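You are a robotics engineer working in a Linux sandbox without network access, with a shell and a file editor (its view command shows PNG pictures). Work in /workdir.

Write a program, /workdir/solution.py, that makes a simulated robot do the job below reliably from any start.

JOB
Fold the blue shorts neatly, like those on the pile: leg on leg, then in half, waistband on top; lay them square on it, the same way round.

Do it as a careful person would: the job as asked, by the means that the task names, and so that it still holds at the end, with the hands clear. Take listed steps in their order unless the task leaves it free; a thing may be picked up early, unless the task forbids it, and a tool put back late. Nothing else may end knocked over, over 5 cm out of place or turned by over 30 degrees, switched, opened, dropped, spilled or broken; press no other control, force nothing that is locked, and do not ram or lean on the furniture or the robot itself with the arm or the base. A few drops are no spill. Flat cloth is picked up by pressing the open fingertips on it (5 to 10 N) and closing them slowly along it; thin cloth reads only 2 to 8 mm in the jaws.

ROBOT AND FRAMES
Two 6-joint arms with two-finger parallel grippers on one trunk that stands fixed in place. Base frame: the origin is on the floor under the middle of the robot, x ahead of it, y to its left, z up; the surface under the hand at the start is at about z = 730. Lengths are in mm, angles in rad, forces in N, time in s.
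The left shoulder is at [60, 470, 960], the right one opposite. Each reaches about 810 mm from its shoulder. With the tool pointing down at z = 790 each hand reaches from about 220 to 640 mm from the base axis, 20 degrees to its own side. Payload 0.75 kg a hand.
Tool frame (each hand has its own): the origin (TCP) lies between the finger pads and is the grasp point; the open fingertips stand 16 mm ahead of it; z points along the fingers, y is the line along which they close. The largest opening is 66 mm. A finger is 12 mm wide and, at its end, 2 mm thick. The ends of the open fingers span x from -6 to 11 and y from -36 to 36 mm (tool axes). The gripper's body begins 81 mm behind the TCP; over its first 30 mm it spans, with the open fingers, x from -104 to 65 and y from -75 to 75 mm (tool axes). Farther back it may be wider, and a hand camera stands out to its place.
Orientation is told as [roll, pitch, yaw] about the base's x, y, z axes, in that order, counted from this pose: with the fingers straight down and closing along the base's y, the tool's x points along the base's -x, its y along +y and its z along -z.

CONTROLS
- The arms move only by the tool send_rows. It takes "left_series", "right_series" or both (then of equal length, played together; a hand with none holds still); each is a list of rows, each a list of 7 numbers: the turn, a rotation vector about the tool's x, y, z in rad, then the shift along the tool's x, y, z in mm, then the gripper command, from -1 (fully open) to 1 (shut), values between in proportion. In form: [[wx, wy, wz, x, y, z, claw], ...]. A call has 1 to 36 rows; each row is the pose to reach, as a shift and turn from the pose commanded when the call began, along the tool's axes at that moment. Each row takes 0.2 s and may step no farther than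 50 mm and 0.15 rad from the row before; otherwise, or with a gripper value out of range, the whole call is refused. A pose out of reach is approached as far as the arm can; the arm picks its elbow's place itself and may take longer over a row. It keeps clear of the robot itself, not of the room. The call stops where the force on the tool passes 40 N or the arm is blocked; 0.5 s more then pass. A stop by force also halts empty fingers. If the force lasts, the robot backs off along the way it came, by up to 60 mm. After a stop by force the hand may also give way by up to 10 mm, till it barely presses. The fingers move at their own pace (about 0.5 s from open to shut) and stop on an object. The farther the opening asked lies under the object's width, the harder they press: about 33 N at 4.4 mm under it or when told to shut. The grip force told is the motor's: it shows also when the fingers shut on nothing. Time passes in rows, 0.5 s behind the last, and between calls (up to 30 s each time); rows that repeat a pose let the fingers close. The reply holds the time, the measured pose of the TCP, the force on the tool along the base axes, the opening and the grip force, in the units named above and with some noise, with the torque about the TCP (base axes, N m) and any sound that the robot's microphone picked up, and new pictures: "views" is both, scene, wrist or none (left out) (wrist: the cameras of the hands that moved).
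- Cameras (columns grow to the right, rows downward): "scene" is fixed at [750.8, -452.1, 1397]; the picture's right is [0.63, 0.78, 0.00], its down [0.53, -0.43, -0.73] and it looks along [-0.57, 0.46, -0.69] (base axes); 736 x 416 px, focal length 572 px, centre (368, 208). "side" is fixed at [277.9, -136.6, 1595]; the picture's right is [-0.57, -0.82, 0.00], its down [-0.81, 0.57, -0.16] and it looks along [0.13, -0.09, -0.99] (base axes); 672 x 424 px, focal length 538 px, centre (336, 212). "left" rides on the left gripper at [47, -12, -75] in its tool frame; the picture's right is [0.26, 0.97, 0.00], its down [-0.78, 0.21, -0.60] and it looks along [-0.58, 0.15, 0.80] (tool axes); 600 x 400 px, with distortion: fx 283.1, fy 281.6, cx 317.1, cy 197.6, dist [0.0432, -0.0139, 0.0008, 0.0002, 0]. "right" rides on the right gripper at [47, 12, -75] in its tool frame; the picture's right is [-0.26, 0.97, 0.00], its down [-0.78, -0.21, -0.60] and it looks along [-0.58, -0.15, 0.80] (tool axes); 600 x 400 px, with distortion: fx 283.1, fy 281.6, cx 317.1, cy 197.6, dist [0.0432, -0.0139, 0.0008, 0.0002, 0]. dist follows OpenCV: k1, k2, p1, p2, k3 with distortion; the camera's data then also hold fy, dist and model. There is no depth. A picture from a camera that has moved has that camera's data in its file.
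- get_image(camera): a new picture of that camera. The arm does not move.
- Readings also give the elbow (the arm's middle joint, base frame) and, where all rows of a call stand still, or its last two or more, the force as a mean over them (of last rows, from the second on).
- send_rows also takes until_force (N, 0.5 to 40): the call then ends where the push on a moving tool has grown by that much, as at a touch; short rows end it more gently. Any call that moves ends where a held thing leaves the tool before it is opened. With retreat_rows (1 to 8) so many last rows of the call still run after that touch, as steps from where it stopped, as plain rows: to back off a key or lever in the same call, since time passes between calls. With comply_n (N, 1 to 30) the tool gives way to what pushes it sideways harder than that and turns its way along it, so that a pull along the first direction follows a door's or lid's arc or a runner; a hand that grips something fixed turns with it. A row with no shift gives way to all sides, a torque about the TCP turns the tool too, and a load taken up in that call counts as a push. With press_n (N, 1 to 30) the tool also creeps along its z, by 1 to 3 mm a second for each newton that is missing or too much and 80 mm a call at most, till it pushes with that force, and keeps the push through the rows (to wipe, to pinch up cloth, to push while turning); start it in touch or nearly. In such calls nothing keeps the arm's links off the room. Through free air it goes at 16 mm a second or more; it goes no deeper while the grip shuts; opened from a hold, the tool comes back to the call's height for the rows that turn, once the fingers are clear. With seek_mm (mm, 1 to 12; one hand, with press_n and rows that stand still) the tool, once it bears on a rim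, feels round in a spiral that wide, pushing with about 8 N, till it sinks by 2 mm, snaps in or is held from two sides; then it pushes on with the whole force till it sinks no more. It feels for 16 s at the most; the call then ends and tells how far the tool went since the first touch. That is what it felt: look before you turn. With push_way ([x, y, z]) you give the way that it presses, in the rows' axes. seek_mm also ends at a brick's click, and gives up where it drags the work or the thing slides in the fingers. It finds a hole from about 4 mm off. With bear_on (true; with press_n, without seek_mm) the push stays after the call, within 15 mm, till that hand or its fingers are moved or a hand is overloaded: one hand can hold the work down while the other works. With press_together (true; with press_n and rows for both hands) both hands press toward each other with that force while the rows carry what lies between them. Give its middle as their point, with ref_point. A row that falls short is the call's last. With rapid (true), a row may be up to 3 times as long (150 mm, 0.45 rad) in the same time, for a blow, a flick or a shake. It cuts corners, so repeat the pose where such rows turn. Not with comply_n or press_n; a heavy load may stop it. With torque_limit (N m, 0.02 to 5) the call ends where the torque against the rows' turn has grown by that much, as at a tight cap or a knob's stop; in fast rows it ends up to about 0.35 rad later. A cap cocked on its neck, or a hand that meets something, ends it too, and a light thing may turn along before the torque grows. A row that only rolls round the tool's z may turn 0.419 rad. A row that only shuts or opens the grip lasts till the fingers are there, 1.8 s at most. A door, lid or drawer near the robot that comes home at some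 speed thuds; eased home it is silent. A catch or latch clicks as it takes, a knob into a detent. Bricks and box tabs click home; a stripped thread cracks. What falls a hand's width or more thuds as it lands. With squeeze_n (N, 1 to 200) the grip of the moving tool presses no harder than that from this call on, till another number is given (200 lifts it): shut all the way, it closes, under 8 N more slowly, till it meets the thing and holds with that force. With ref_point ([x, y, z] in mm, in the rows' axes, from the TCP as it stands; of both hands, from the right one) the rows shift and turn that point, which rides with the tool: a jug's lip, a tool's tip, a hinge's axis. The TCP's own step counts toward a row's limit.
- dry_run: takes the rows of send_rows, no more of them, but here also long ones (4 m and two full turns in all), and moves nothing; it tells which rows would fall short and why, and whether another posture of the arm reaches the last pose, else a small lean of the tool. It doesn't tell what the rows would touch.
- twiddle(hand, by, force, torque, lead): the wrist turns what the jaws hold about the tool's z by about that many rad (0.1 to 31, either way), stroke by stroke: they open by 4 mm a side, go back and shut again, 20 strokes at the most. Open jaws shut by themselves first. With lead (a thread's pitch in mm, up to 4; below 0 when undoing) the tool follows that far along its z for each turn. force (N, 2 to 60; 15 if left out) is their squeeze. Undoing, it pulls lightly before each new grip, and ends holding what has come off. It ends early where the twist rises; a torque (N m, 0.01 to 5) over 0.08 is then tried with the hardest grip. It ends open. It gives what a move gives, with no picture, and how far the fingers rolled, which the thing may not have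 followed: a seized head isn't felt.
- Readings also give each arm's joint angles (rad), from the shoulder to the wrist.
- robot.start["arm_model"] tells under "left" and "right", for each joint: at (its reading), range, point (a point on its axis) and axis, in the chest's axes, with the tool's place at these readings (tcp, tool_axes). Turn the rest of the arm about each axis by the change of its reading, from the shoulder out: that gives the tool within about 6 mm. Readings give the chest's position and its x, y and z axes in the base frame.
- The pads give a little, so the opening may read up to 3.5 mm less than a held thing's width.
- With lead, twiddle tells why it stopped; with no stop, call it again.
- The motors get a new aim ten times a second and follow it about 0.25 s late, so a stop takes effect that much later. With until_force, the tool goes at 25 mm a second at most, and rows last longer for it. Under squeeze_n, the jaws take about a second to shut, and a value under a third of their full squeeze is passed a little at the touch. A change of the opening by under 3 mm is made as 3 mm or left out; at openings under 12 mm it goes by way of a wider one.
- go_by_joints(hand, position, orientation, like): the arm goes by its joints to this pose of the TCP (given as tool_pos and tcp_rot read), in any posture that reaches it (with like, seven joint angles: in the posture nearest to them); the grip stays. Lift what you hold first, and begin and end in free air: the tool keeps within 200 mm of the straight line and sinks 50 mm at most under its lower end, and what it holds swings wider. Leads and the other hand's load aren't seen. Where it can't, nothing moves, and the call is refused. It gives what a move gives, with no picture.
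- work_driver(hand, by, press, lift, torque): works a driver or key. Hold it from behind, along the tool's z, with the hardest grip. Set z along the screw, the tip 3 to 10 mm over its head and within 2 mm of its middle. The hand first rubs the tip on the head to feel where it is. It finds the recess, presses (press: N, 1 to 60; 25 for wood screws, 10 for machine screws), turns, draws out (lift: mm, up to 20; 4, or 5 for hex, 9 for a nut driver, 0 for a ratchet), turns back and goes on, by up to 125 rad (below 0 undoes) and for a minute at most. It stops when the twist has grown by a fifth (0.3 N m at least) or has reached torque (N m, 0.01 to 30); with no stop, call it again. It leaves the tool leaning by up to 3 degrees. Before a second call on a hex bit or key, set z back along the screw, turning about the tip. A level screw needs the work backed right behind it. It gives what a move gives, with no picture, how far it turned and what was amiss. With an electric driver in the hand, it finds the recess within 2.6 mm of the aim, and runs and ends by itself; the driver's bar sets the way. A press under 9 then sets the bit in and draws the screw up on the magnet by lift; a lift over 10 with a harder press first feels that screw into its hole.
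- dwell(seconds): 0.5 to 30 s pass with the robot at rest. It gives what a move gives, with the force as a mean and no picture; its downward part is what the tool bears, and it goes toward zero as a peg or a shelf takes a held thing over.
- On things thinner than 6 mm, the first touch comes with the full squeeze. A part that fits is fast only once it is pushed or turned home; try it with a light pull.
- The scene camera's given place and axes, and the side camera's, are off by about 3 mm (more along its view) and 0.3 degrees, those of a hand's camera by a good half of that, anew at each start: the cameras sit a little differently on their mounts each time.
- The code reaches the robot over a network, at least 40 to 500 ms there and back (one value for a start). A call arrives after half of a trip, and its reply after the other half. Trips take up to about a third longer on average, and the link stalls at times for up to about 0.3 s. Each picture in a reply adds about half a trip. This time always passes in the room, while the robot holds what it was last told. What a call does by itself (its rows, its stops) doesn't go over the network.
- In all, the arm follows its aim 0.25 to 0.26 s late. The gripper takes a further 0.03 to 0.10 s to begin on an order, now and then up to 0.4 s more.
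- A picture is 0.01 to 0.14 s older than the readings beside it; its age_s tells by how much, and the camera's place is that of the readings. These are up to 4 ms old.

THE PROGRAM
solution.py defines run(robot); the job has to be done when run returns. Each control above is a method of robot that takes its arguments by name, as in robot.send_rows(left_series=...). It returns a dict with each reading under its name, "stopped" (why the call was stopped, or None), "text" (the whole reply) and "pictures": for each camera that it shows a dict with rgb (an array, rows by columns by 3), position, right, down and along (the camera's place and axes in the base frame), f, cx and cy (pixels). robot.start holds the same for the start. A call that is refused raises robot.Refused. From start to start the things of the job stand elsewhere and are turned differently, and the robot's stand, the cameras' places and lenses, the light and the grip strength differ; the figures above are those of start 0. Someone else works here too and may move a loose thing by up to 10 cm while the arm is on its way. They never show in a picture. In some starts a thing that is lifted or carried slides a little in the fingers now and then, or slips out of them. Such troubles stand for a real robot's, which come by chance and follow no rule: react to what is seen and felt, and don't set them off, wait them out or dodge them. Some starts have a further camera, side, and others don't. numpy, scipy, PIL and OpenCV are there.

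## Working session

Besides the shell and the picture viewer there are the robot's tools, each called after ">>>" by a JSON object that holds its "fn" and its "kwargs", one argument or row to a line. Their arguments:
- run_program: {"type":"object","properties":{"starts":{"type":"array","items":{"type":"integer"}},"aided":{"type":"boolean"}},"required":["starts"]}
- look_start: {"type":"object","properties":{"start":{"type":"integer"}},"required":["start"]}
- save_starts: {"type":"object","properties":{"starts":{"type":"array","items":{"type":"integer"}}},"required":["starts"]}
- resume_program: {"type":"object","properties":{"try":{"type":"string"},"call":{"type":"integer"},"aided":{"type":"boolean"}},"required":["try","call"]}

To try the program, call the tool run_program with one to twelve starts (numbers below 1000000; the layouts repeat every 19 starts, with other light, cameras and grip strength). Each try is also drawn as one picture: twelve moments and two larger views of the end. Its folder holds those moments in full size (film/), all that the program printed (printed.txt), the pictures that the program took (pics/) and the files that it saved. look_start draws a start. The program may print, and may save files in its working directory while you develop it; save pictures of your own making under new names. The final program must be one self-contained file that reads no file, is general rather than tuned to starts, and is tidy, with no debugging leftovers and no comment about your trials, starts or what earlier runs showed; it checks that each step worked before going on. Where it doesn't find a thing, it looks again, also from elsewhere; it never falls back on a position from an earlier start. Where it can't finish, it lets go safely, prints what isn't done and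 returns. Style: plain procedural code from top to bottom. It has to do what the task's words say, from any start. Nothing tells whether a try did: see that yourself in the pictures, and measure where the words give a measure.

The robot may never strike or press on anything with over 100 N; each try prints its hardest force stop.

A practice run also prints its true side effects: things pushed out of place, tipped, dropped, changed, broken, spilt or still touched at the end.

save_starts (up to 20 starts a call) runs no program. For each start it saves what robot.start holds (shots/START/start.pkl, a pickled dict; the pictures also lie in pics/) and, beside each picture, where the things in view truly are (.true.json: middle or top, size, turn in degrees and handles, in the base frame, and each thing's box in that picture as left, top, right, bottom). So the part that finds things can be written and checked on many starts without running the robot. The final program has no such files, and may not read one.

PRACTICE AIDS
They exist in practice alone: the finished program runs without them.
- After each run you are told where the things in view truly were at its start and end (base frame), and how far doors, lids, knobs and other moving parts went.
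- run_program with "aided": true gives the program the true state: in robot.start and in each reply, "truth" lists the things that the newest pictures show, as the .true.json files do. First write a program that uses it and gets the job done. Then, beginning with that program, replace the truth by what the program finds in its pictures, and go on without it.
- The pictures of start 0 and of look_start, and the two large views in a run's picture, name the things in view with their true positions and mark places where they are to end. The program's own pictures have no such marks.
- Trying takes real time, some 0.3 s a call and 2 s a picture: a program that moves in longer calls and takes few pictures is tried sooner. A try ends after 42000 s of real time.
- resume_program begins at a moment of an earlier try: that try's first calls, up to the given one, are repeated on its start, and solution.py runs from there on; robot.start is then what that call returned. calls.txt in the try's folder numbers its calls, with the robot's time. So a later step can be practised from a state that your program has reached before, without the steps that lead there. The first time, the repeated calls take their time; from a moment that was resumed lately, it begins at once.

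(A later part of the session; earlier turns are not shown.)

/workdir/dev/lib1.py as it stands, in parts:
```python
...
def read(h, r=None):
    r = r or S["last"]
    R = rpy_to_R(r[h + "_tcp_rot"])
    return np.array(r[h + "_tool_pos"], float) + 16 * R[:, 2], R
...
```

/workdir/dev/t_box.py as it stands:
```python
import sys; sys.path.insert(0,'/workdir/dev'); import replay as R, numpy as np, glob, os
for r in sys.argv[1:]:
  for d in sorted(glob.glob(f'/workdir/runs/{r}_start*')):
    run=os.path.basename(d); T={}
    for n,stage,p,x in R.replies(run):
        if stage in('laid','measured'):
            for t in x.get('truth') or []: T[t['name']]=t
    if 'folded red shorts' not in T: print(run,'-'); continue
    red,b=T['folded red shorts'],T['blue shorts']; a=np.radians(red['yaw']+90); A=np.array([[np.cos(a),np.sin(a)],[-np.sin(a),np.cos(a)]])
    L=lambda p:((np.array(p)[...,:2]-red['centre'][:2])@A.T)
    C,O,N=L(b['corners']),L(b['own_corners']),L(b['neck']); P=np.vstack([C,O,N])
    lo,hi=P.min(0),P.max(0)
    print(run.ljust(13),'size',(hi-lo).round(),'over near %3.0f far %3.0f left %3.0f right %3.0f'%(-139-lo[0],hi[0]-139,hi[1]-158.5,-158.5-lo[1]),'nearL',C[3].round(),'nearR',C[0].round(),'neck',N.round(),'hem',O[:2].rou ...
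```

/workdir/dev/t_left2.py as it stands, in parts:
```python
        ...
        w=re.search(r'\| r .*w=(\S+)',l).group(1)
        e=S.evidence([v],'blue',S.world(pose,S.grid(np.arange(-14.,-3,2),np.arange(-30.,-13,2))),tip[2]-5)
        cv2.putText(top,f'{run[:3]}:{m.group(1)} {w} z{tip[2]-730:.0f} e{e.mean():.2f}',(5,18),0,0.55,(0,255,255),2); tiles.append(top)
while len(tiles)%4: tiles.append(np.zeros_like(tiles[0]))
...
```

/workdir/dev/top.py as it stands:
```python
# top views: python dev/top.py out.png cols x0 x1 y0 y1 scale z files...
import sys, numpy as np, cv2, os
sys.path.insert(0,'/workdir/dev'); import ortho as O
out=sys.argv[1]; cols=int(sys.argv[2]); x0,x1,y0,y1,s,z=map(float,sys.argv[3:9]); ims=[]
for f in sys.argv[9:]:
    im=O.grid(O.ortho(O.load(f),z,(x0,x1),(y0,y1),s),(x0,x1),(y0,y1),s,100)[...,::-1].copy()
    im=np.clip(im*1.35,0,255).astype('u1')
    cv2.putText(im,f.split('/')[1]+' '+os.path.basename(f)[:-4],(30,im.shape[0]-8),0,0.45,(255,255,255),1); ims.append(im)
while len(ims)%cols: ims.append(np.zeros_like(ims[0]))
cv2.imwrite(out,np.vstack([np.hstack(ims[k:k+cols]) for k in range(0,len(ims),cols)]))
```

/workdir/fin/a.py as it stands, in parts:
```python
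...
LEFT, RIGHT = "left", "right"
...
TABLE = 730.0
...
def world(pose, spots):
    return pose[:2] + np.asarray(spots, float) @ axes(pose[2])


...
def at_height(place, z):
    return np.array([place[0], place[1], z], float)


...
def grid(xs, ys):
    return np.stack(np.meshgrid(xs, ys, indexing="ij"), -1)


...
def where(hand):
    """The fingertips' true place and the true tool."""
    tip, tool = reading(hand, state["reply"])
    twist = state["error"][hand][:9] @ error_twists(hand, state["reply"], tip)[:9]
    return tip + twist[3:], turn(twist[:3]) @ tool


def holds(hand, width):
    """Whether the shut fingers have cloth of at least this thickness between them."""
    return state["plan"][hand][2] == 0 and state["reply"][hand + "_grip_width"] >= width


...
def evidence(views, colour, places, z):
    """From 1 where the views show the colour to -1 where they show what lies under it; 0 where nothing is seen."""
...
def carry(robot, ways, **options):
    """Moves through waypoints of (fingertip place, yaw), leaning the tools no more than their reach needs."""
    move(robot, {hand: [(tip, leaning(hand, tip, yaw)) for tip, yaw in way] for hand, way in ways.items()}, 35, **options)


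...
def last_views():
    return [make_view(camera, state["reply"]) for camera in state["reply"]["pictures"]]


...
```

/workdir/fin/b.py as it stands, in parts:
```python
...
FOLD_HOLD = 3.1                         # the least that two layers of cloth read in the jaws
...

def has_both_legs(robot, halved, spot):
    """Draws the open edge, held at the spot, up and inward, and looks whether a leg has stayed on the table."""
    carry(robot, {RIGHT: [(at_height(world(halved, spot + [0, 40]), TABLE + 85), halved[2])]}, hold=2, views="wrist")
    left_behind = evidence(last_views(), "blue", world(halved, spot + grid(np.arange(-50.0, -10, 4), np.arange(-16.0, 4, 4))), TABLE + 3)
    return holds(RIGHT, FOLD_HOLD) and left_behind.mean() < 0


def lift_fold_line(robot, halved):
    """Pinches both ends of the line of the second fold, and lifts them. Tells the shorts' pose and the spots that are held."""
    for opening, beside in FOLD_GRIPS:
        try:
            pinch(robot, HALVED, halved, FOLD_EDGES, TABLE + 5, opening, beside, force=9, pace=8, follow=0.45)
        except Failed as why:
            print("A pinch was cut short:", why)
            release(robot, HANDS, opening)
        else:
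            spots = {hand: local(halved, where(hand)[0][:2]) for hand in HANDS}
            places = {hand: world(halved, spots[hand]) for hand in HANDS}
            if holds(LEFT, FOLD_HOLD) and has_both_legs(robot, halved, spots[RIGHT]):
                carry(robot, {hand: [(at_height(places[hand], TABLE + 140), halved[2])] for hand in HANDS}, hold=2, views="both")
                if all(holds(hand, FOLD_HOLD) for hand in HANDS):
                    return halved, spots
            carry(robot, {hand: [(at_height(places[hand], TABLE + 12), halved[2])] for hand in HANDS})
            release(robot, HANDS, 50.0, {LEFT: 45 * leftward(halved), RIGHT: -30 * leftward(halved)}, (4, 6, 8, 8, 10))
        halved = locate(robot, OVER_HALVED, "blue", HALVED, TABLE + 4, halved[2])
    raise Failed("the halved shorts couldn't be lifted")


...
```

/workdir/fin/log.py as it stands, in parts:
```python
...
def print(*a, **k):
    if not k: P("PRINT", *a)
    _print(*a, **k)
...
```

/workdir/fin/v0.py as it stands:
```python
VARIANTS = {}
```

View /workdir/pics/s.png

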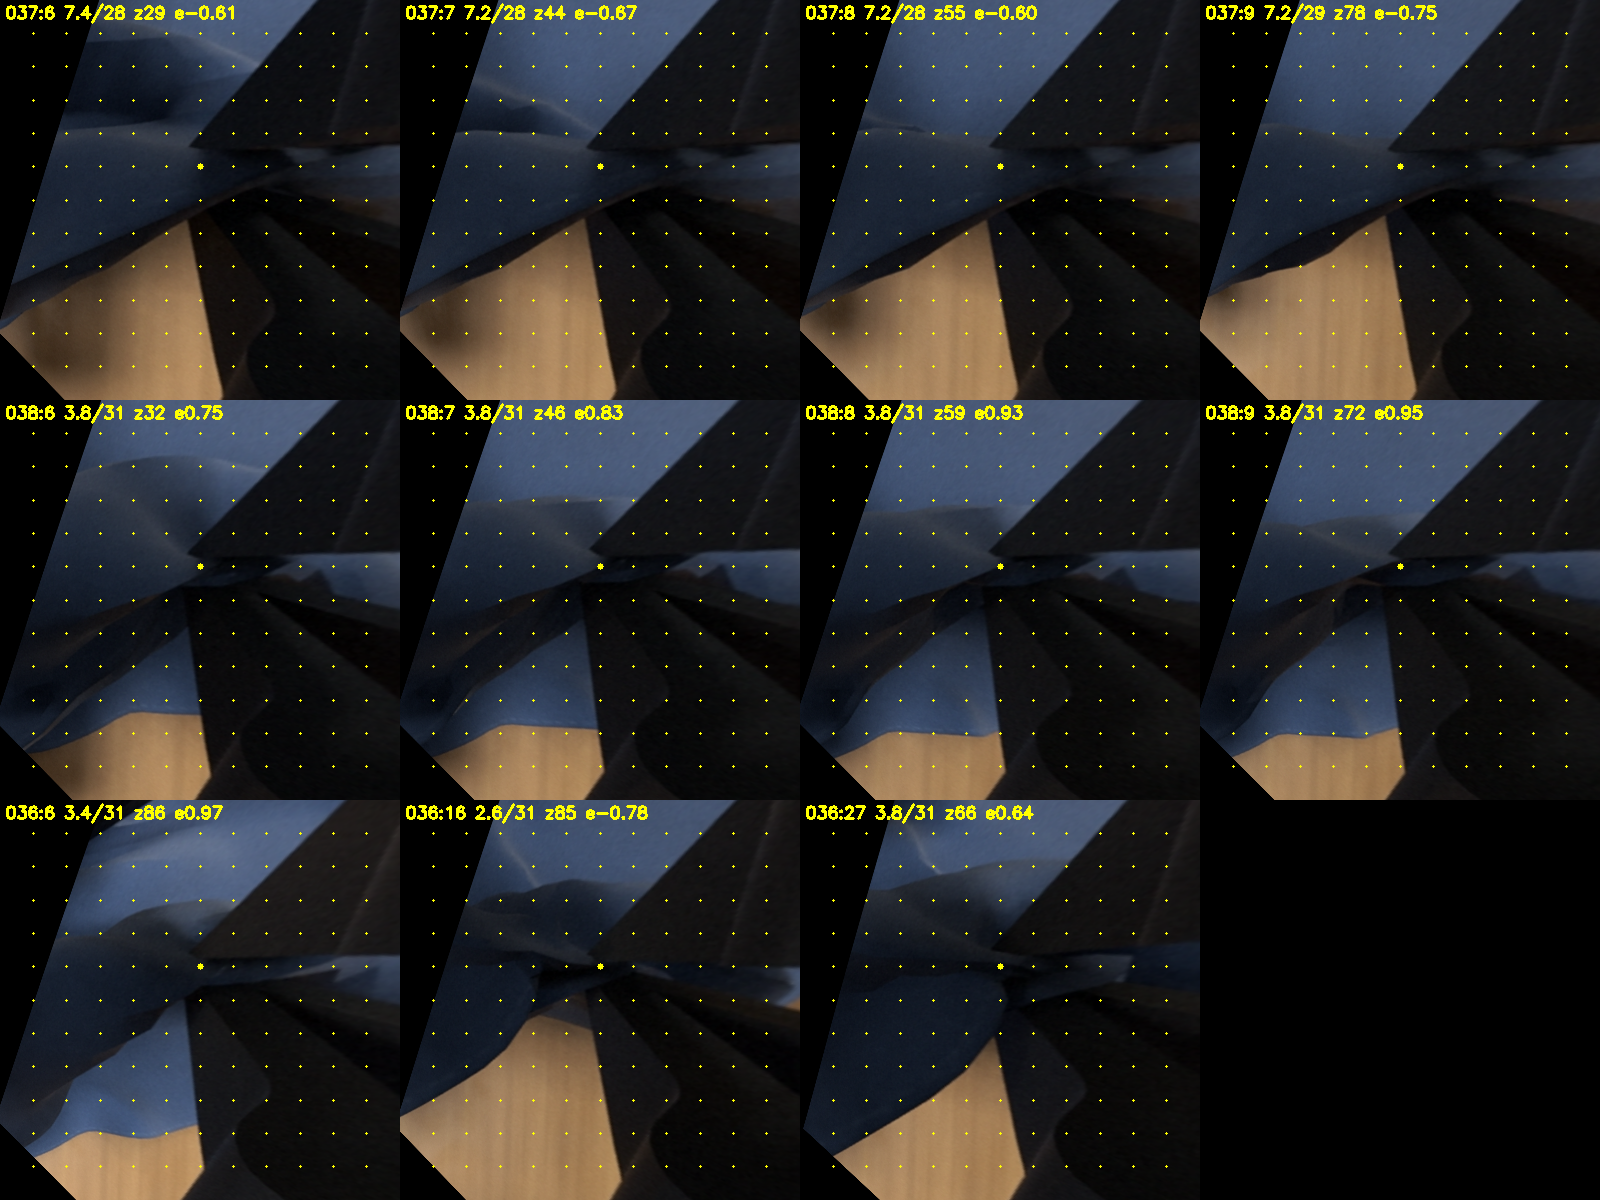

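```bash
cd /workdir; python - <<'EOF'
s=open('fin/b.py').read()
a=s.index('def has_both_legs'); b=s.index('def lift_fold_line')
s=s[:a]+'''def has_both_legs(robot, halved, spot):
    """Draws the open edge, held at the spot, a little up and inward. Tells whether no leg has stayed on the table under it."""
    carry(robot, {RIGHT: [(at_height(world(halved, spot + [0, 20]), TABLE + 42), halved[2])]}, hold=2, views="wrist")
    tip = where(RIGHT)[0]
    beside_tip = world(np.r_[tip[:2], halved[2]], grid(np.arange(-10.0, 0, 2), np.arange(-32.0, -15, 2)))
    bare = evidence(last_views(), "blue", beside_tip, tip[2] - 5) < -0.5
    return holds(RIGHT, FOLD_HOLD) and bare.mean() > 0.08


'''+s[b:]
open('fin/b.py','w').write(s)
t=open('dev/t_left2.py').read()
t=t.replace("np.arange(-14.,-3,2),np.arange(-30.,-13,2)","np.arange(-10.,0,2),np.arange(-32.,-15,2)").replace("cv2.putText","print(run,m.group(1),w,(e<-0.5).mean()); cv2.putText")
open('dev/t_left2.py','w').write(t)
EOF
python dev/t_left2.py 037_start206:035_start206 038_start206:035_start206 036_start206:035_start206
python dev/build.py fin/a.py fin/b.py fin/log.py fin/v0.py; cat fin/mock.py | head -60; python fin/mock.py 0 1 2 2>&1 | tail -12
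```

```text
037_start206 6 7.4/28 0.8222222222222222
037_start206 7 7.2/28 0.8
037_start206 8 7.2/28 0.7777777777777778
037_start206 9 7.2/29 0.8444444444444444
038_start206 6 3.8/31 0.0
038_start206 7 3.8/31 0.0
038_start206 8 3.8/31 0.0
038_start206 9 3.8/31 0.0
036_start206 6 3.4/31 0.0
036_start206 16 2.6/31 0.8222222222222222
036_start206 27 3.8/31 0.4222222222222222
# kinematic stand-in: checks row limits, reach and exceptions only
import sys, pickle, numpy as np, importlib.util, os, json
os.chdir('/tmp')
from scipy.spatial.transform import Rotation as R
VERBOSE=os.environ.get('V')
np.seterr(all='ignore')
class Bot:
    class Refused(Exception): pass
    def __init__(s,k):
        s.start=pickle.load(open(f'/workdir/shots/{k}/start.pkl','rb')); s.r=dict(s.start); s.t=0; s.seen=set(); s.n=0
        s.p={h:(np.array(s.start[h+'_tool_pos']),R.from_euler('xyz',s.start[h+'_tcp_rot']).as_matrix()@S.FINGERS_DOWN) for h in S.HANDS}
    def get_image(s,camera): return {}
    def send_rows(s,views=None,**k):
        r=dict(s.r); s.n+=1; r.pop('pictures',None); f=sys._getframe(1); names=[]
        while f and f.f_code.co_name!='run': names.append(f.f_code.co_name); f=f.f_back
        tag='<'.join(n for n in names if n not in('call','play','move','carry','wrapped','go_to'))
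        for h in S.HANDS:
            rows=k.get(h+'_series')
            if not rows: continue
            assert len(rows)<=36; p,Q=s.p[h]; prev=np.zeros(7); worst=(99,None)
            for w in np.array(rows):
                assert np.linalg.norm(w[3:6]-prev[3:6])<=50,(h,w,prev,tag); assert (R.from_rotvec(w[:3])*R.from_rotvec(prev[:3]).inv()).magnitude()<=.15,(h,w,prev,tag); prev=w
                p2,Q2=p+Q@w[3:6],Q@R.from_rotvec(w[:3]).as_matrix(); tip=p2+16*Q2[:,2]; m=S.spare_reach(h,tip,Q2)
                yaw=(np.arctan2(-Q2[1,0],-Q2[0,0])-S.bearing(h,tip)+np.pi)%(2*np.pi)-np.pi
                if abs(yaw)>2.85: m=-99
                if m<worst[0]: worst=(m,tip.round(),round(yaw,2),round(np.degrees(np.arccos(min(-Q2[2,2],1)))))
            if worst[0]<(15 if 'press_n' in k else 6): print('  reach',h,round(worst[0]),*worst[1:],tag)
            s.p[h]=(p2,Q2); r[h+'_tool_pos']=p2.tolist(); r[h+'_tcp_rot']=R.from_matrix(Q2@S.FINGERS_DOWN).as_euler('xyz').tolist(); r[h+'_grip_width']=max(6,33*(1-w[6])); r[h+'_force']=[0,0,9]; n=len(rows)
        tips=[s.p[h][0] for h in S.HANDS]
        if np.linalg.norm(tips[0]-tips[1])<180: print('  close',tips[0].round(),tips[1].round(),tag)
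        s.t+=0.2*n+0.9; r['t']=s.t; s.r=r; return r
PILES={0:(492,-614,4),1:(361,-463,-3),2:(383,-641,0),3:(404,-567,-1),4:(373,-480,2),5:(383,-555,-1),6:(362,-573,0),7:(412,-569,-10),8:(382,-509,4),9:(406,-462,3),12:(453,-583,-1),13:(397,-630,-9),14:(451,-621,-8),15:(398,-656,-1),16:(431,-660,3),18:(396,-591,-10)}
PILES.update({10:(400,-520,0),11:(400,-560,0),17:(420,-600,0)})
def fake(S,k):
    T=[t for t in json.load(open(f'/workdir/shots/{k}/pics/000_side.true.json'))['things'] if t['name']=='blue shorts'][0]; c=np.array(T['own_corners'])[:,:2]
    x,y,a=PILES[k]; cur={'blue':np.r_[(c[0]+c[1])/2,np.arctan2(*(c[0]-c[1])[::-1])-np.pi/2],'red':S.placed((139,-158.5),(x,y),np.radians(a))}; home=cur['red']
    def survey(robot): S.state['cast']={c:(0,0) for c in S.state['cameras']}; [S.shoot(robot,*q) for q in (S.ROUND,S.HIGH_ROUND)]; return cur['blue'],cur['red']
    def shoot(robot,*posts):
        for p in posts: S.go_to(robot,p,hold=2)
    S.shoot=shoot; S.survey=survey; S.look=lambda robot,*p:S.shoot(robot,*p) or []
    slide=S.slide
    def slide2(robot,o,poses,*a): slide(robot,o,poses,*a); cur['blue']=poses[-1]+1e-3
    S.slide=slide2; push=S.push_along
    def push2(robot,poses,side):
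        push(robot,poses,side); cur['red']=poses[-1]+np.random.randn(3)*[3,2,0.02]
        VERBOSE and print('push',side,[round(p[2]*57.3) for p in poses],poses[-1][:2].round(),(S.world(poses[-1],S.MIDDLE)-S.world(home,S.MIDDLE)).round(),round(home[2]*57.3))
    S.push_along=push2
    def locate(robot,post,colour,outline,*a): S.shoot(robot,post); return cur['red' if outline is S.FOLDED else 'blue']
    S.locate=locate; S.mismatch=lambda *a:0; S.offset_seen=lambda *a:np.zeros(2); S.overhangs=lambda *a:dict(near=0,far=0,left=-8,right=-15)
    def far_half(v,g): cur['blue']=g; return g
    S.last_views=lambda:[]; S.evidence=lambda *a:-np.ones((2,2)); S.pile_beneath=lambda v,p:p; S.far_half=far_half
for k in map(int,sys.argv[1:]):
    open('log.txt','w'); sp=importlib.util.spec_from_file_location('s','/workdir/solution.py'); S=importlib.util.module_from_spec(sp); sp.loader.exec_module(S)
    fake(S,k); b=Bot(k); S.run(b); print(k,'ok',round(b.t),b.n)
0 ok 228 88
1 ok 224 88
2 ok 226 88
```

>>> {"fn": "run_program", "kwargs": {
  "starts": [190,203,206,207,192,193,194,196,198,204,205,208],
  "aided": true
}}

```text
start 190: the program ran to its end; ended at 251 s after 117 calls; force stops 0; side effects: none; picture: runs/039_start190/film.png
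truly, at the start (base frame, mm): blue shorts middle [478.0, -110.0, 733.0], its own corners (two of the hem, then the upper outer ends) [[240.0, 207.0, 736.0], [240.0, -427.0, 736.0], [720.0, -308.0, 737.0], [719.0, 85.0, 740.0]], the middle of its top edge [720.0, -110.0, 732.0], 100% lying open; short hedge middle [457.0, 440.0, 746.0], turned -93.0 degrees; short hedge middle [405.0, 445.0, 746.0], turned -92.0 degrees; folded red shorts middle [492.0, -614.0, 754.0], turned -86.0 degrees; folded grey shorts middle [485.0, -614.0, 738.0], turned -89.0 degrees; short hedge middle [509.0, 450.0, 746.0], turned -88.0 degrees; short hedge middle [561.0, 442.0, 746.0], turned -88.0 degrees
truly, at the end (base frame, mm): blue shorts middle [476.0, -593.0, 771.0], its own corners (two of the hem, then the upper outer ends) [[539.0, -763.0, 763.0], [570.0, -758.0, 772.0], [616.0, -660.0, 766.0], [628.0, -638.0, 782.0]], the middle of its top edge [619.0, -462.0, 762.0], 31% lying open; short hedge middle [405.0, 445.0, 746.0], turned -92.0 degrees; short hedge middle [457.0, 440.0, 746.0], turned -93.0 degrees; short hedge middle [509.0, 450.0, 746.0], turned -88.0 degrees; folded red shorts middle [486.0, -617.0, 754.0], turned -86.0 degrees; folded grey shorts middle [480.0, -624.0, 738.0], turned -88.0 degrees; short hedge middle [561.0, 442.0, 746.0], turned -88.0 degrees; short hedge middle [613.0, 452.0, 746.0], turned -91.0 degrees
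The shorts don't lie neatly folded on the pile: a move ended early (stopped in row 5 (right hand): the held thing left the tool; the commanded pose is now the measured one)

start 203: the program ran to its end; ended at 202 s after 109 calls; force stops 0; side effects: none; picture: runs/039_start203/film.png
truly, at the start (base frame, mm): blue shorts middle [428.0, -110.0, 733.0], its own corners (two of the hem, then the upper outer ends) [[190.0, 207.0, 736.0], [190.0, -427.0, 736.0], [670.0, -308.0, 737.0], [669.0, 85.0, 740.0]], the middle of its top edge [670.0, -110.0, 732.0], 100% lying open; short hedge middle [407.0, 440.0, 746.0], turned -93.0 degrees; short hedge middle [355.0, 445.0, 746.0], turned -92.0 degrees; short hedge middle [459.0, 450.0, 746.0], turned -88.0 degrees; short hedge middle [511.0, 442.0, 746.0], turned -88.0 degrees
truly, at the end (base frame, mm): blue shorts middle [395.0, -609.0, 772.0], its own corners (two of the hem, then the upper outer ends) [[406.0, -794.0, 760.0], [441.0, -796.0, 739.0], [521.0, -690.0, 764.0], [534.0, -680.0, 783.0]], the middle of its top edge [555.0, -499.0, 766.0], 32% lying open; short hedge middle [355.0, 445.0, 746.0], turned -92.0 degrees; short hedge middle [407.0, 440.0, 746.0], turned -93.0 degrees; folded red shorts middle [396.0, -623.0, 754.0], turned -101.0 degrees; short hedge middle [459.0, 450.0, 746.0], turned -88.0 degrees; folded grey shorts middle [389.0, -623.0, 738.0], turned -103.0 degrees; short hedge middle [511.0, 442.0, 746.0], turned -88.0 degrees; short hedge middle [563.0, 452.0, 746.0], turned -91.0 degrees; short hedge middle [615.0, 445.0, 746.0], turned -88.0 degrees

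start 206: the program ran to its end; ended at 222 s after 117 calls; force stops 0; side effects: none; picture: runs/039_start206/film.png
truly, at the start (base frame, mm): blue shorts middle [428.0, -110.0, 733.0], its own corners (two of the hem, then the upper outer ends) [[190.0, 207.0, 736.0], [190.0, -427.0, 736.0], [670.0, -308.0, 737.0], [669.0, 85.0, 740.0]], the middle of its top edge [670.0, -110.0, 732.0], 100% lying open; folded red shorts middle [431.0, -660.0, 754.0], turned -87.0 degrees; folded grey shorts middle [423.0, -661.0, 738.0], turned -90.0 degrees
truly, at the end (base frame, mm): blue shorts middle [417.0, -645.0, 771.0], its own corners (two of the hem, then the upper outer ends) [[479.0, -809.0, 763.0], [507.0, -817.0, 766.0], [570.0, -695.0, 764.0], [569.0, -690.0, 784.0]], the middle of its top edge [561.0, -498.0, 767.0], 31% lying open; short hedge middle [355.0, 445.0, 746.0], turned -92.0 degrees; short hedge middle [407.0, 440.0, 746.0], turned -93.0 degrees; short hedge middle [459.0, 450.0, 746.0], turned -88.0 degrees; folded red shorts middle [425.0, -663.0, 754.0], turned -88.0 degrees; short hedge middle [511.0, 442.0, 746.0], turned -88.0 degrees; folded grey shorts middle [417.0, -670.0, 738.0], turned -89.0 degrees; short hedge middle [563.0, 452.0, 746.0], turned -91.0 degrees; short hedge middle [615.0, 445.0, 746.0], turned -88.0 degrees

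start 207: the program ran to its end; ended at 210 s after 105 calls; force stops 0; side effects: none; picture: runs/039_start207/film.png
truly, at the start (base frame, mm): blue shorts middle [428.0, 40.0, 733.0], its own corners (two of the hem, then the upper outer ends) [[190.0, 357.0, 736.0], [190.0, -277.0, 736.0], [670.0, -158.0, 737.0], [669.0, 235.0, 740.0]], the middle of its top edge [670.0, 40.0, 732.0], 100% lying open; short hedge middle [407.0, 590.0, 746.0], turned -93.0 degrees; short hedge middle [355.0, 595.0, 746.0], turned -92.0 degrees
truly, at the end (base frame, mm): blue shorts middle [375.0, -503.0, 772.0], its own corners (two of the hem, then the upper outer ends) [[419.0, -682.0, 760.0], [453.0, -678.0, 746.0], [496.0, -567.0, 765.0], [515.0, -554.0, 792.0]], the middle of its top edge [516.0, -380.0, 764.0], 30% lying open; folded red shorts middle [381.0, -517.0, 754.0], turned -92.0 degrees; folded grey shorts middle [372.0, -524.0, 738.0], turned -94.0 degrees; short hedge middle [355.0, 595.0, 746.0], turned -92.0 degrees; short hedge middle [407.0, 590.0, 746.0], turned -93.0 degrees; short hedge middle [459.0, 600.0, 746.0], turned -88.0 degrees; short hedge middle [511.0, 592.0, 746.0], turned -88.0 degrees

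start 192: the program ran to its end; ended at 260 s after 108 calls; force stops 0; side effects: none; picture: runs/039_start192/film.png
truly, at the start (base frame, mm): blue shorts middle [428.0, -110.0, 733.0], its own corners (two of the hem, then the upper outer ends) [[190.0, 207.0, 736.0], [190.0, -427.0, 736.0], [670.0, -308.0, 737.0], [669.0, 85.0, 740.0]], the middle of its top edge [670.0, -110.0, 732.0], 100% lying open
truly, at the end (base frame, mm): blue shorts middle [380.0, -625.0, 774.0], its own corners (two of the hem, then the upper outer ends) [[428.0, -815.0, 759.0], [470.0, -796.0, 760.0], [486.0, -679.0, 766.0], [520.0, -687.0, 776.0]], the middle of its top edge [524.0, -495.0, 778.0], 31% lying open; short hedge middle [355.0, 445.0, 746.0], turned -92.0 degrees; short hedge middle [407.0, 440.0, 746.0], turned -93.0 degrees; short hedge middle [459.0, 450.0, 746.0], turned -88.0 degrees; folded red shorts middle [392.0, -644.0, 754.0], turned -90.0 degrees; folded grey shorts middle [383.0, -649.0, 738.0], turned -91.0 degrees; short hedge middle [511.0, 442.0, 746.0], turned -88.0 degrees; short hedge middle [563.0, 452.0, 746.0], turned -91.0 degrees; short hedge middle [615.0, 445.0, 746.0], turned -88.0 degrees

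start 193: the program ran to its end; ended at 200 s after 105 calls; force stops 0; side effects: none; picture: runs/039_start193/film.png
truly, at the start (base frame, mm): blue shorts middle [428.0, -60.0, 733.0], its own corners (two of the hem, then the upper outer ends) [[190.0, 257.0, 736.0], [190.0, -377.0, 736.0], [670.0, -258.0, 737.0], [669.0, 135.0, 740.0]], the middle of its top edge [670.0, -60.0, 732.0], 100% lying open; folded red shorts middle [404.0, -567.0, 754.0], turned -91.0 degrees; folded grey shorts middle [396.0, -566.0, 738.0], turned -94.0 degrees
truly, at the end (base frame, mm): blue shorts middle [385.0, -551.0, 771.0], its own corners (two of the hem, then the upper outer ends) [[439.0, -718.0, 764.0], [460.0, -719.0, 772.0], [535.0, -620.0, 764.0], [534.0, -620.0, 782.0]], the middle of its top edge [546.0, -429.0, 775.0], 31% lying open; short hedge middle [355.0, 495.0, 746.0], turned -92.0 degrees; folded red shorts middle [395.0, -570.0, 754.0], turned -91.0 degrees; short hedge middle [407.0, 490.0, 746.0], turned -93.0 degrees; folded grey shorts middle [385.0, -578.0, 738.0], turned -93.0 degrees; short hedge middle [459.0, 500.0, 746.0], turned -88.0 degrees; short hedge middle [511.0, 492.0, 746.0], turned -88.0 degrees; short hedge middle [563.0, 502.0, 746.0], turned -91.0 degrees

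start 194: the program ran to its end; ended at 193 s after 105 calls; force stops 0; side effects: none; picture: runs/039_start194/film.png
truly, at the start (base frame, mm): blue shorts middle [428.0, 40.0, 733.0], its own corners (two of the hem, then the upper outer ends) [[190.0, 357.0, 736.0], [190.0, -277.0, 736.0], [670.0, -158.0, 737.0], [669.0, 235.0, 740.0]], the middle of its top edge [670.0, 40.0, 732.0], 100% lying open; folded red shorts middle [373.0, -480.0, 754.0], turned -88.0 degrees; folded grey shorts middle [366.0, -481.0, 738.0], turned -90.0 degrees
truly, at the end (base frame, mm): blue shorts middle [355.0, -451.0, 771.0], its own corners (two of the hem, then the upper outer ends) [[416.0, -620.0, 764.0], [452.0, -606.0, 763.0], [504.0, -513.0, 766.0], [508.0, -512.0, 782.0]], the middle of its top edge [512.0, -323.0, 775.0], 31% lying open; folded red shorts middle [375.0, -483.0, 754.0], turned -88.0 degrees; folded grey shorts middle [366.0, -491.0, 738.0], turned -89.0 degrees; short hedge middle [355.0, 595.0, 746.0], turned -92.0 degrees; short hedge middle [407.0, 590.0, 746.0], turned -93.0 degrees; short hedge middle [459.0, 600.0, 746.0], turned -88.0 degrees; short hedge middle [511.0, 592.0, 746.0], turned -88.0 degrees

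start 196: the program ran to its end; ended at 231 s after 118 calls; force stops 0; side effects: none; picture: runs/039_start196/film.png
truly, at the start (base frame, mm): blue shorts middle [428.0, -60.0, 733.0], its own corners (two of the hem, then the upper outer ends) [[190.0, 257.0, 736.0], [190.0, -377.0, 736.0], [670.0, -258.0, 737.0], [669.0, 135.0, 740.0]], the middle of its top edge [670.0, -60.0, 732.0], 100% lying open; folded red shorts middle [362.0, -573.0, 754.0], turned -90.0 degrees; folded grey shorts middle [354.0, -574.0, 738.0], turned -93.0 degrees
truly, at the end (base frame, mm): blue shorts middle [354.0, -548.0, 771.0], its own corners (two of the hem, then the upper outer ends) [[412.0, -728.0, 767.0], [448.0, -705.0, 757.0], [497.0, -610.0, 763.0], [496.0, -618.0, 780.0]], the middle of its top edge [508.0, -425.0, 780.0], 32% lying open; folded red shorts middle [360.0, -579.0, 754.0], turned -92.0 degrees; folded grey shorts middle [350.0, -585.0, 738.0], turned -93.0 degrees; short hedge middle [511.0, 492.0, 746.0], turned -88.0 degrees; short hedge middle [563.0, 502.0, 746.0], turned -91.0 degrees; short hedge middle [615.0, 495.0, 746.0], turned -88.0 degrees

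start 198: the program ran to its end; ended at 247 s after 107 calls; force stops 0; side effects: none; picture: runs/039_start198/film.png
truly, at the start (base frame, mm): blue shorts middle [428.0, -10.0, 733.0], its own corners (two of the hem, then the upper outer ends) [[190.0, 307.0, 736.0], [190.0, -327.0, 736.0], [670.0, -208.0, 737.0], [669.0, 185.0, 740.0]], the middle of its top edge [670.0, -10.0, 732.0], 100% lying open
truly, at the end (base frame, mm): blue shorts middle [368.0, -499.0, 771.0], its own corners (two of the hem, then the upper outer ends) [[414.0, -683.0, 752.0], [446.0, -671.0, 760.0], [526.0, -541.0, 761.0], [522.0, -547.0, 783.0]], the middle of its top edge [515.0, -355.0, 779.0], 32% lying open; folded red shorts middle [379.0, -511.0, 754.0], turned -87.0 degrees; folded grey shorts middle [372.0, -519.0, 738.0], turned -89.0 degrees; short hedge middle [355.0, 545.0, 746.0], turned -92.0 degrees; short hedge middle [407.0, 540.0, 746.0], turned -93.0 degrees

start 204: the program ran to its end; ended at 186 s after 87 calls; force stops 0; side effects: none; picture: runs/039_start204/film.png
truly, at the start (base frame, mm): blue shorts middle [497.0, -59.0, 733.0], its own corners (two of the hem, then the upper outer ends) [[273.0, 268.0, 737.0], [246.0, -365.0, 737.0], [730.0, -268.0, 737.0], [746.0, 125.0, 741.0]], the middle of its top edge [739.0, -69.0, 732.0], 100% lying open; folded red shorts middle [451.0, -621.0, 754.0], turned -98.0 degrees; folded grey shorts middle [445.0, -614.0, 738.0], turned -100.0 degrees
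truly, at the end (base frame, mm): blue shorts middle [507.0, -114.0, 734.0], its own corners (two of the hem, then the upper outer ends) [[371.0, -464.0, 744.0], [233.0, -47.0, 732.0], [696.0, 92.0, 731.0], [782.0, -220.0, 741.0]], the middle of its top edge [731.0, -37.0, 732.0], 82% lying open; short hedge middle [405.0, 445.0, 746.0], turned -92.0 degrees; short hedge middle [457.0, 440.0, 746.0], turned -93.0 degrees; folded red shorts middle [470.0, -629.0, 754.0], turned -93.0 degrees; short hedge middle [509.0, 450.0, 746.0], turned -88.0 degrees; folded grey shorts middle [459.0, -634.0, 738.0], turned -94.0 degrees; short hedge middle [561.0, 442.0, 746.0], turned -88.0 degrees; short hedge middle [613.0, 452.0, 746.0], turned -91.0 degrees
The shorts don't lie neatly folded on the pile: the pile couldn't be brought near

start 205: the program ran to its end; ended at 213 s after 117 calls; force stops 0; side effects: none; picture: runs/039_start205/film.png
truly, at the start (base frame, mm): blue shorts middle [428.0, -110.0, 733.0], its own corners (two of the hem, then the upper outer ends) [[190.0, 207.0, 736.0], [190.0, -427.0, 736.0], [670.0, -308.0, 737.0], [669.0, 85.0, 740.0]], the middle of its top edge [670.0, -110.0, 732.0], 100% lying open
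truly, at the end (base frame, mm): blue shorts middle [387.0, -641.0, 772.0], its own corners (two of the hem, then the upper outer ends) [[427.0, -807.0, 763.0], [471.0, -797.0, 764.0], [532.0, -711.0, 763.0], [547.0, -699.0, 780.0]], the middle of its top edge [549.0, -514.0, 766.0], 32% lying open; short hedge middle [355.0, 445.0, 746.0], turned -92.0 degrees; short hedge middle [407.0, 440.0, 746.0], turned -93.0 degrees; folded red shorts middle [396.0, -660.0, 754.0], turned -91.0 degrees; short hedge middle [459.0, 450.0, 746.0], turned -88.0 degrees; folded grey shorts middle [387.0, -668.0, 738.0], turned -92.0 degrees; short hedge middle [511.0, 442.0, 746.0], turned -88.0 degrees; short hedge middle [563.0, 452.0, 746.0], turned -91.0 degrees

start 208: the program ran to its end; ended at 197 s after 104 calls; force stops 0; side effects: none; picture: runs/039_start208/film.png
truly, at the start (base frame, mm): blue shorts middle [451.0, -1.0, 733.0], its own corners (two of the hem, then the upper outer ends) [[236.0, 332.0, 736.0], [192.0, -301.0, 736.0], [678.0, -216.0, 737.0], [705.0, 176.0, 741.0]], the middle of its top edge [692.0, -18.0, 732.0], 100% lying open
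truly, at the end (base frame, mm): blue shorts middle [381.0, -571.0, 771.0], its own corners (two of the hem, then the upper outer ends) [[411.0, -753.0, 764.0], [452.0, -744.0, 758.0], [511.0, -653.0, 765.0], [521.0, -652.0, 782.0]], the middle of its top edge [552.0, -466.0, 774.0], 32% lying open; short hedge middle [355.0, 495.0, 746.0], turned -92.0 degrees; short hedge middle [407.0, 490.0, 746.0], turned -93.0 degrees; folded red shorts middle [391.0, -596.0, 754.0], turned -99.0 degrees; folded grey shorts middle [385.0, -596.0, 738.0], turned -100.0 degrees; short hedge middle [459.0, 500.0, 746.0], turned -88.0 degrees; short hedge middle [511.0, 492.0, 746.0], turned -88.0 degrees
```

```bash
cd /workdir; cat dev/tops.sh; dev/tops.sh 039 190 203 206 207 192 193 194 196 198 204 205 208; python dev/t_box.py 039
```

```text
#!/bin/bash
# top views of the laid packets of a run: dev/tops.sh 026 starts...
r=$1; shift; fs=""
for k in "$@"; do
f=$(python - <<PY
import sys,glob; sys.path.insert(0,'/workdir/dev'); import replay as R
run='${r}_start$k'
rs=R.replies(run)
import pickle
n0=pickle.load(open(f'/workdir/runs/{run}/measured.pkl','rb'))[2]
c=[(p,cam) for n,stage,p,x in rs for cam in x['pictures'] if n<=n0 and cam in ('side','right') and n>n0-4]
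side=[q for q in c if q[1]=='side']
p,cam=(side or c)[-1]
print(f'runs/{run}/pics/{p}_{cam}.png')
PY
); fs="$fs $f"; done
python dev/top.py pics/t.png 3 180 620 -450 30 0.9 775 $fs
039_start190  size [277. 311.] over near  -7 far   6 left   4 right  -9 nearL [145. 151.] nearR [-111.  162.] neck [143. 145.] hem [[43.0, -149.0], [74.0, -147.0]] waist [[127.0, -52.0], [140.0, -31.0]] top 797.0 mid [-8. 25.]
039_start192  size [261. 320.] over near -10 far  -7 left -10 right  12 nearL [-118.  141.] nearR [-129. -123.] neck [132. 149.] hem [[36.0, -171.0], [78.0, -152.0]] waist [[94.0, -35.0], [128.0, -43.0]] top 801.0 mid [-12.  19.]
039_start193  size [287. 306.] over near  -1 far  10 left  -1 right -11 nearL [-121.  158.] nearR [-138. -115.] neck [149. 144.] hem [[47.0, -147.0], [68.0, -148.0]] waist [[141.0, -48.0], [140.0, -48.0]] top 795.0 mid [-10.  19.]
039_start194  size [278. 308.] over near  -3 far   4 left  11 right -20 nearL [143. 155.] nearR [-127.  170.] neck [143. 155.] hem [[36.0, -138.0], [73.0, -126.0]] waist [[128.0, -34.0], [132.0, -34.0]] top 793.0 mid [-19.  33.]
039_start196  size [280. 307.] over near  -3 far   4 left   2 right -11 nearL [-127.  157.] nearR [-136. -109.] neck [143. 159.] hem [[57.0, -147.0], [92.0, -123.0]] waist [[138.0, -26.0], [137.0, -34.0]] top 793.0 mid [-7. 31.]
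039_start198  size [281. 325.] over near  -3 far   6 left  -7 right  15 nearL [144. 150.] nearR [-120.  152.] neck [144. 149.] hem [[26.0, -174.0], [59.0, -163.0]] waist [[145.0, -38.0], [141.0, -43.0]] top 793.0 mid [-10.  13.]
039_start203  size [270. 319.] over near -16 far   7 left  -5 right   7 nearL [-114.  148.] nearR [-123. -130.] neck [132. 152.] hem [[42.0, -166.0], [77.0, -161.0]] waist [[135.0, -42.0], [146.0, -30.0]] top 799.0 mid [-4. 14.]
039_start204 -
039_start205  size [279. 295.] over near -12 far  13 left -10 right -12 nearL [150. 149.] nearR [-127.  137.] neck [150. 149.] hem [[34.0, -146.0], [77.0, -136.0]] waist [[137.0, -49.0], [152.0, -36.0]] top 801.0 mid [-9. 19.]
039_start206  size [280. 317.] over near  -3 far   5 left   2 right  -2 nearL [142. 160.] nearR [-136.  134.] neck [142. 160.] hem [[49.0, -148.0], [77.0, -157.0]] waist [[144.0, -37.0], [143.0, -32.0]] top 797.0 mid [-7. 18.]
039_start207  size [261. 309.] over near -13 far  -4 left -13 right   5 nearL [-116.  144.] nearR [-126. -119.] neck [130. 142.] hem [[44.0, -164.0], [78.0, -158.0]] waist [[117.0, -46.0], [135.0, -32.0]] top 800.0 mid [-6. 14.]
039_start208  size [277. 306.] over near  -0 far  -0 left  -5 right  -7 nearL [-130.  154.] nearR [-139. -115.] neck [139. 154.] hem [[44.0, -152.0], [83.0, -137.0]] waist [[127.0, -38.0], [137.0, -35.0]] top 791.0 mid [-14.  23.]Traceback (most recent call last):
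  File "<stdin>", line 5, in <module>
FileNotFoundError: [Errno 2] No such file or directory: '/workdir/runs/039_start204/measured.pkl'
```

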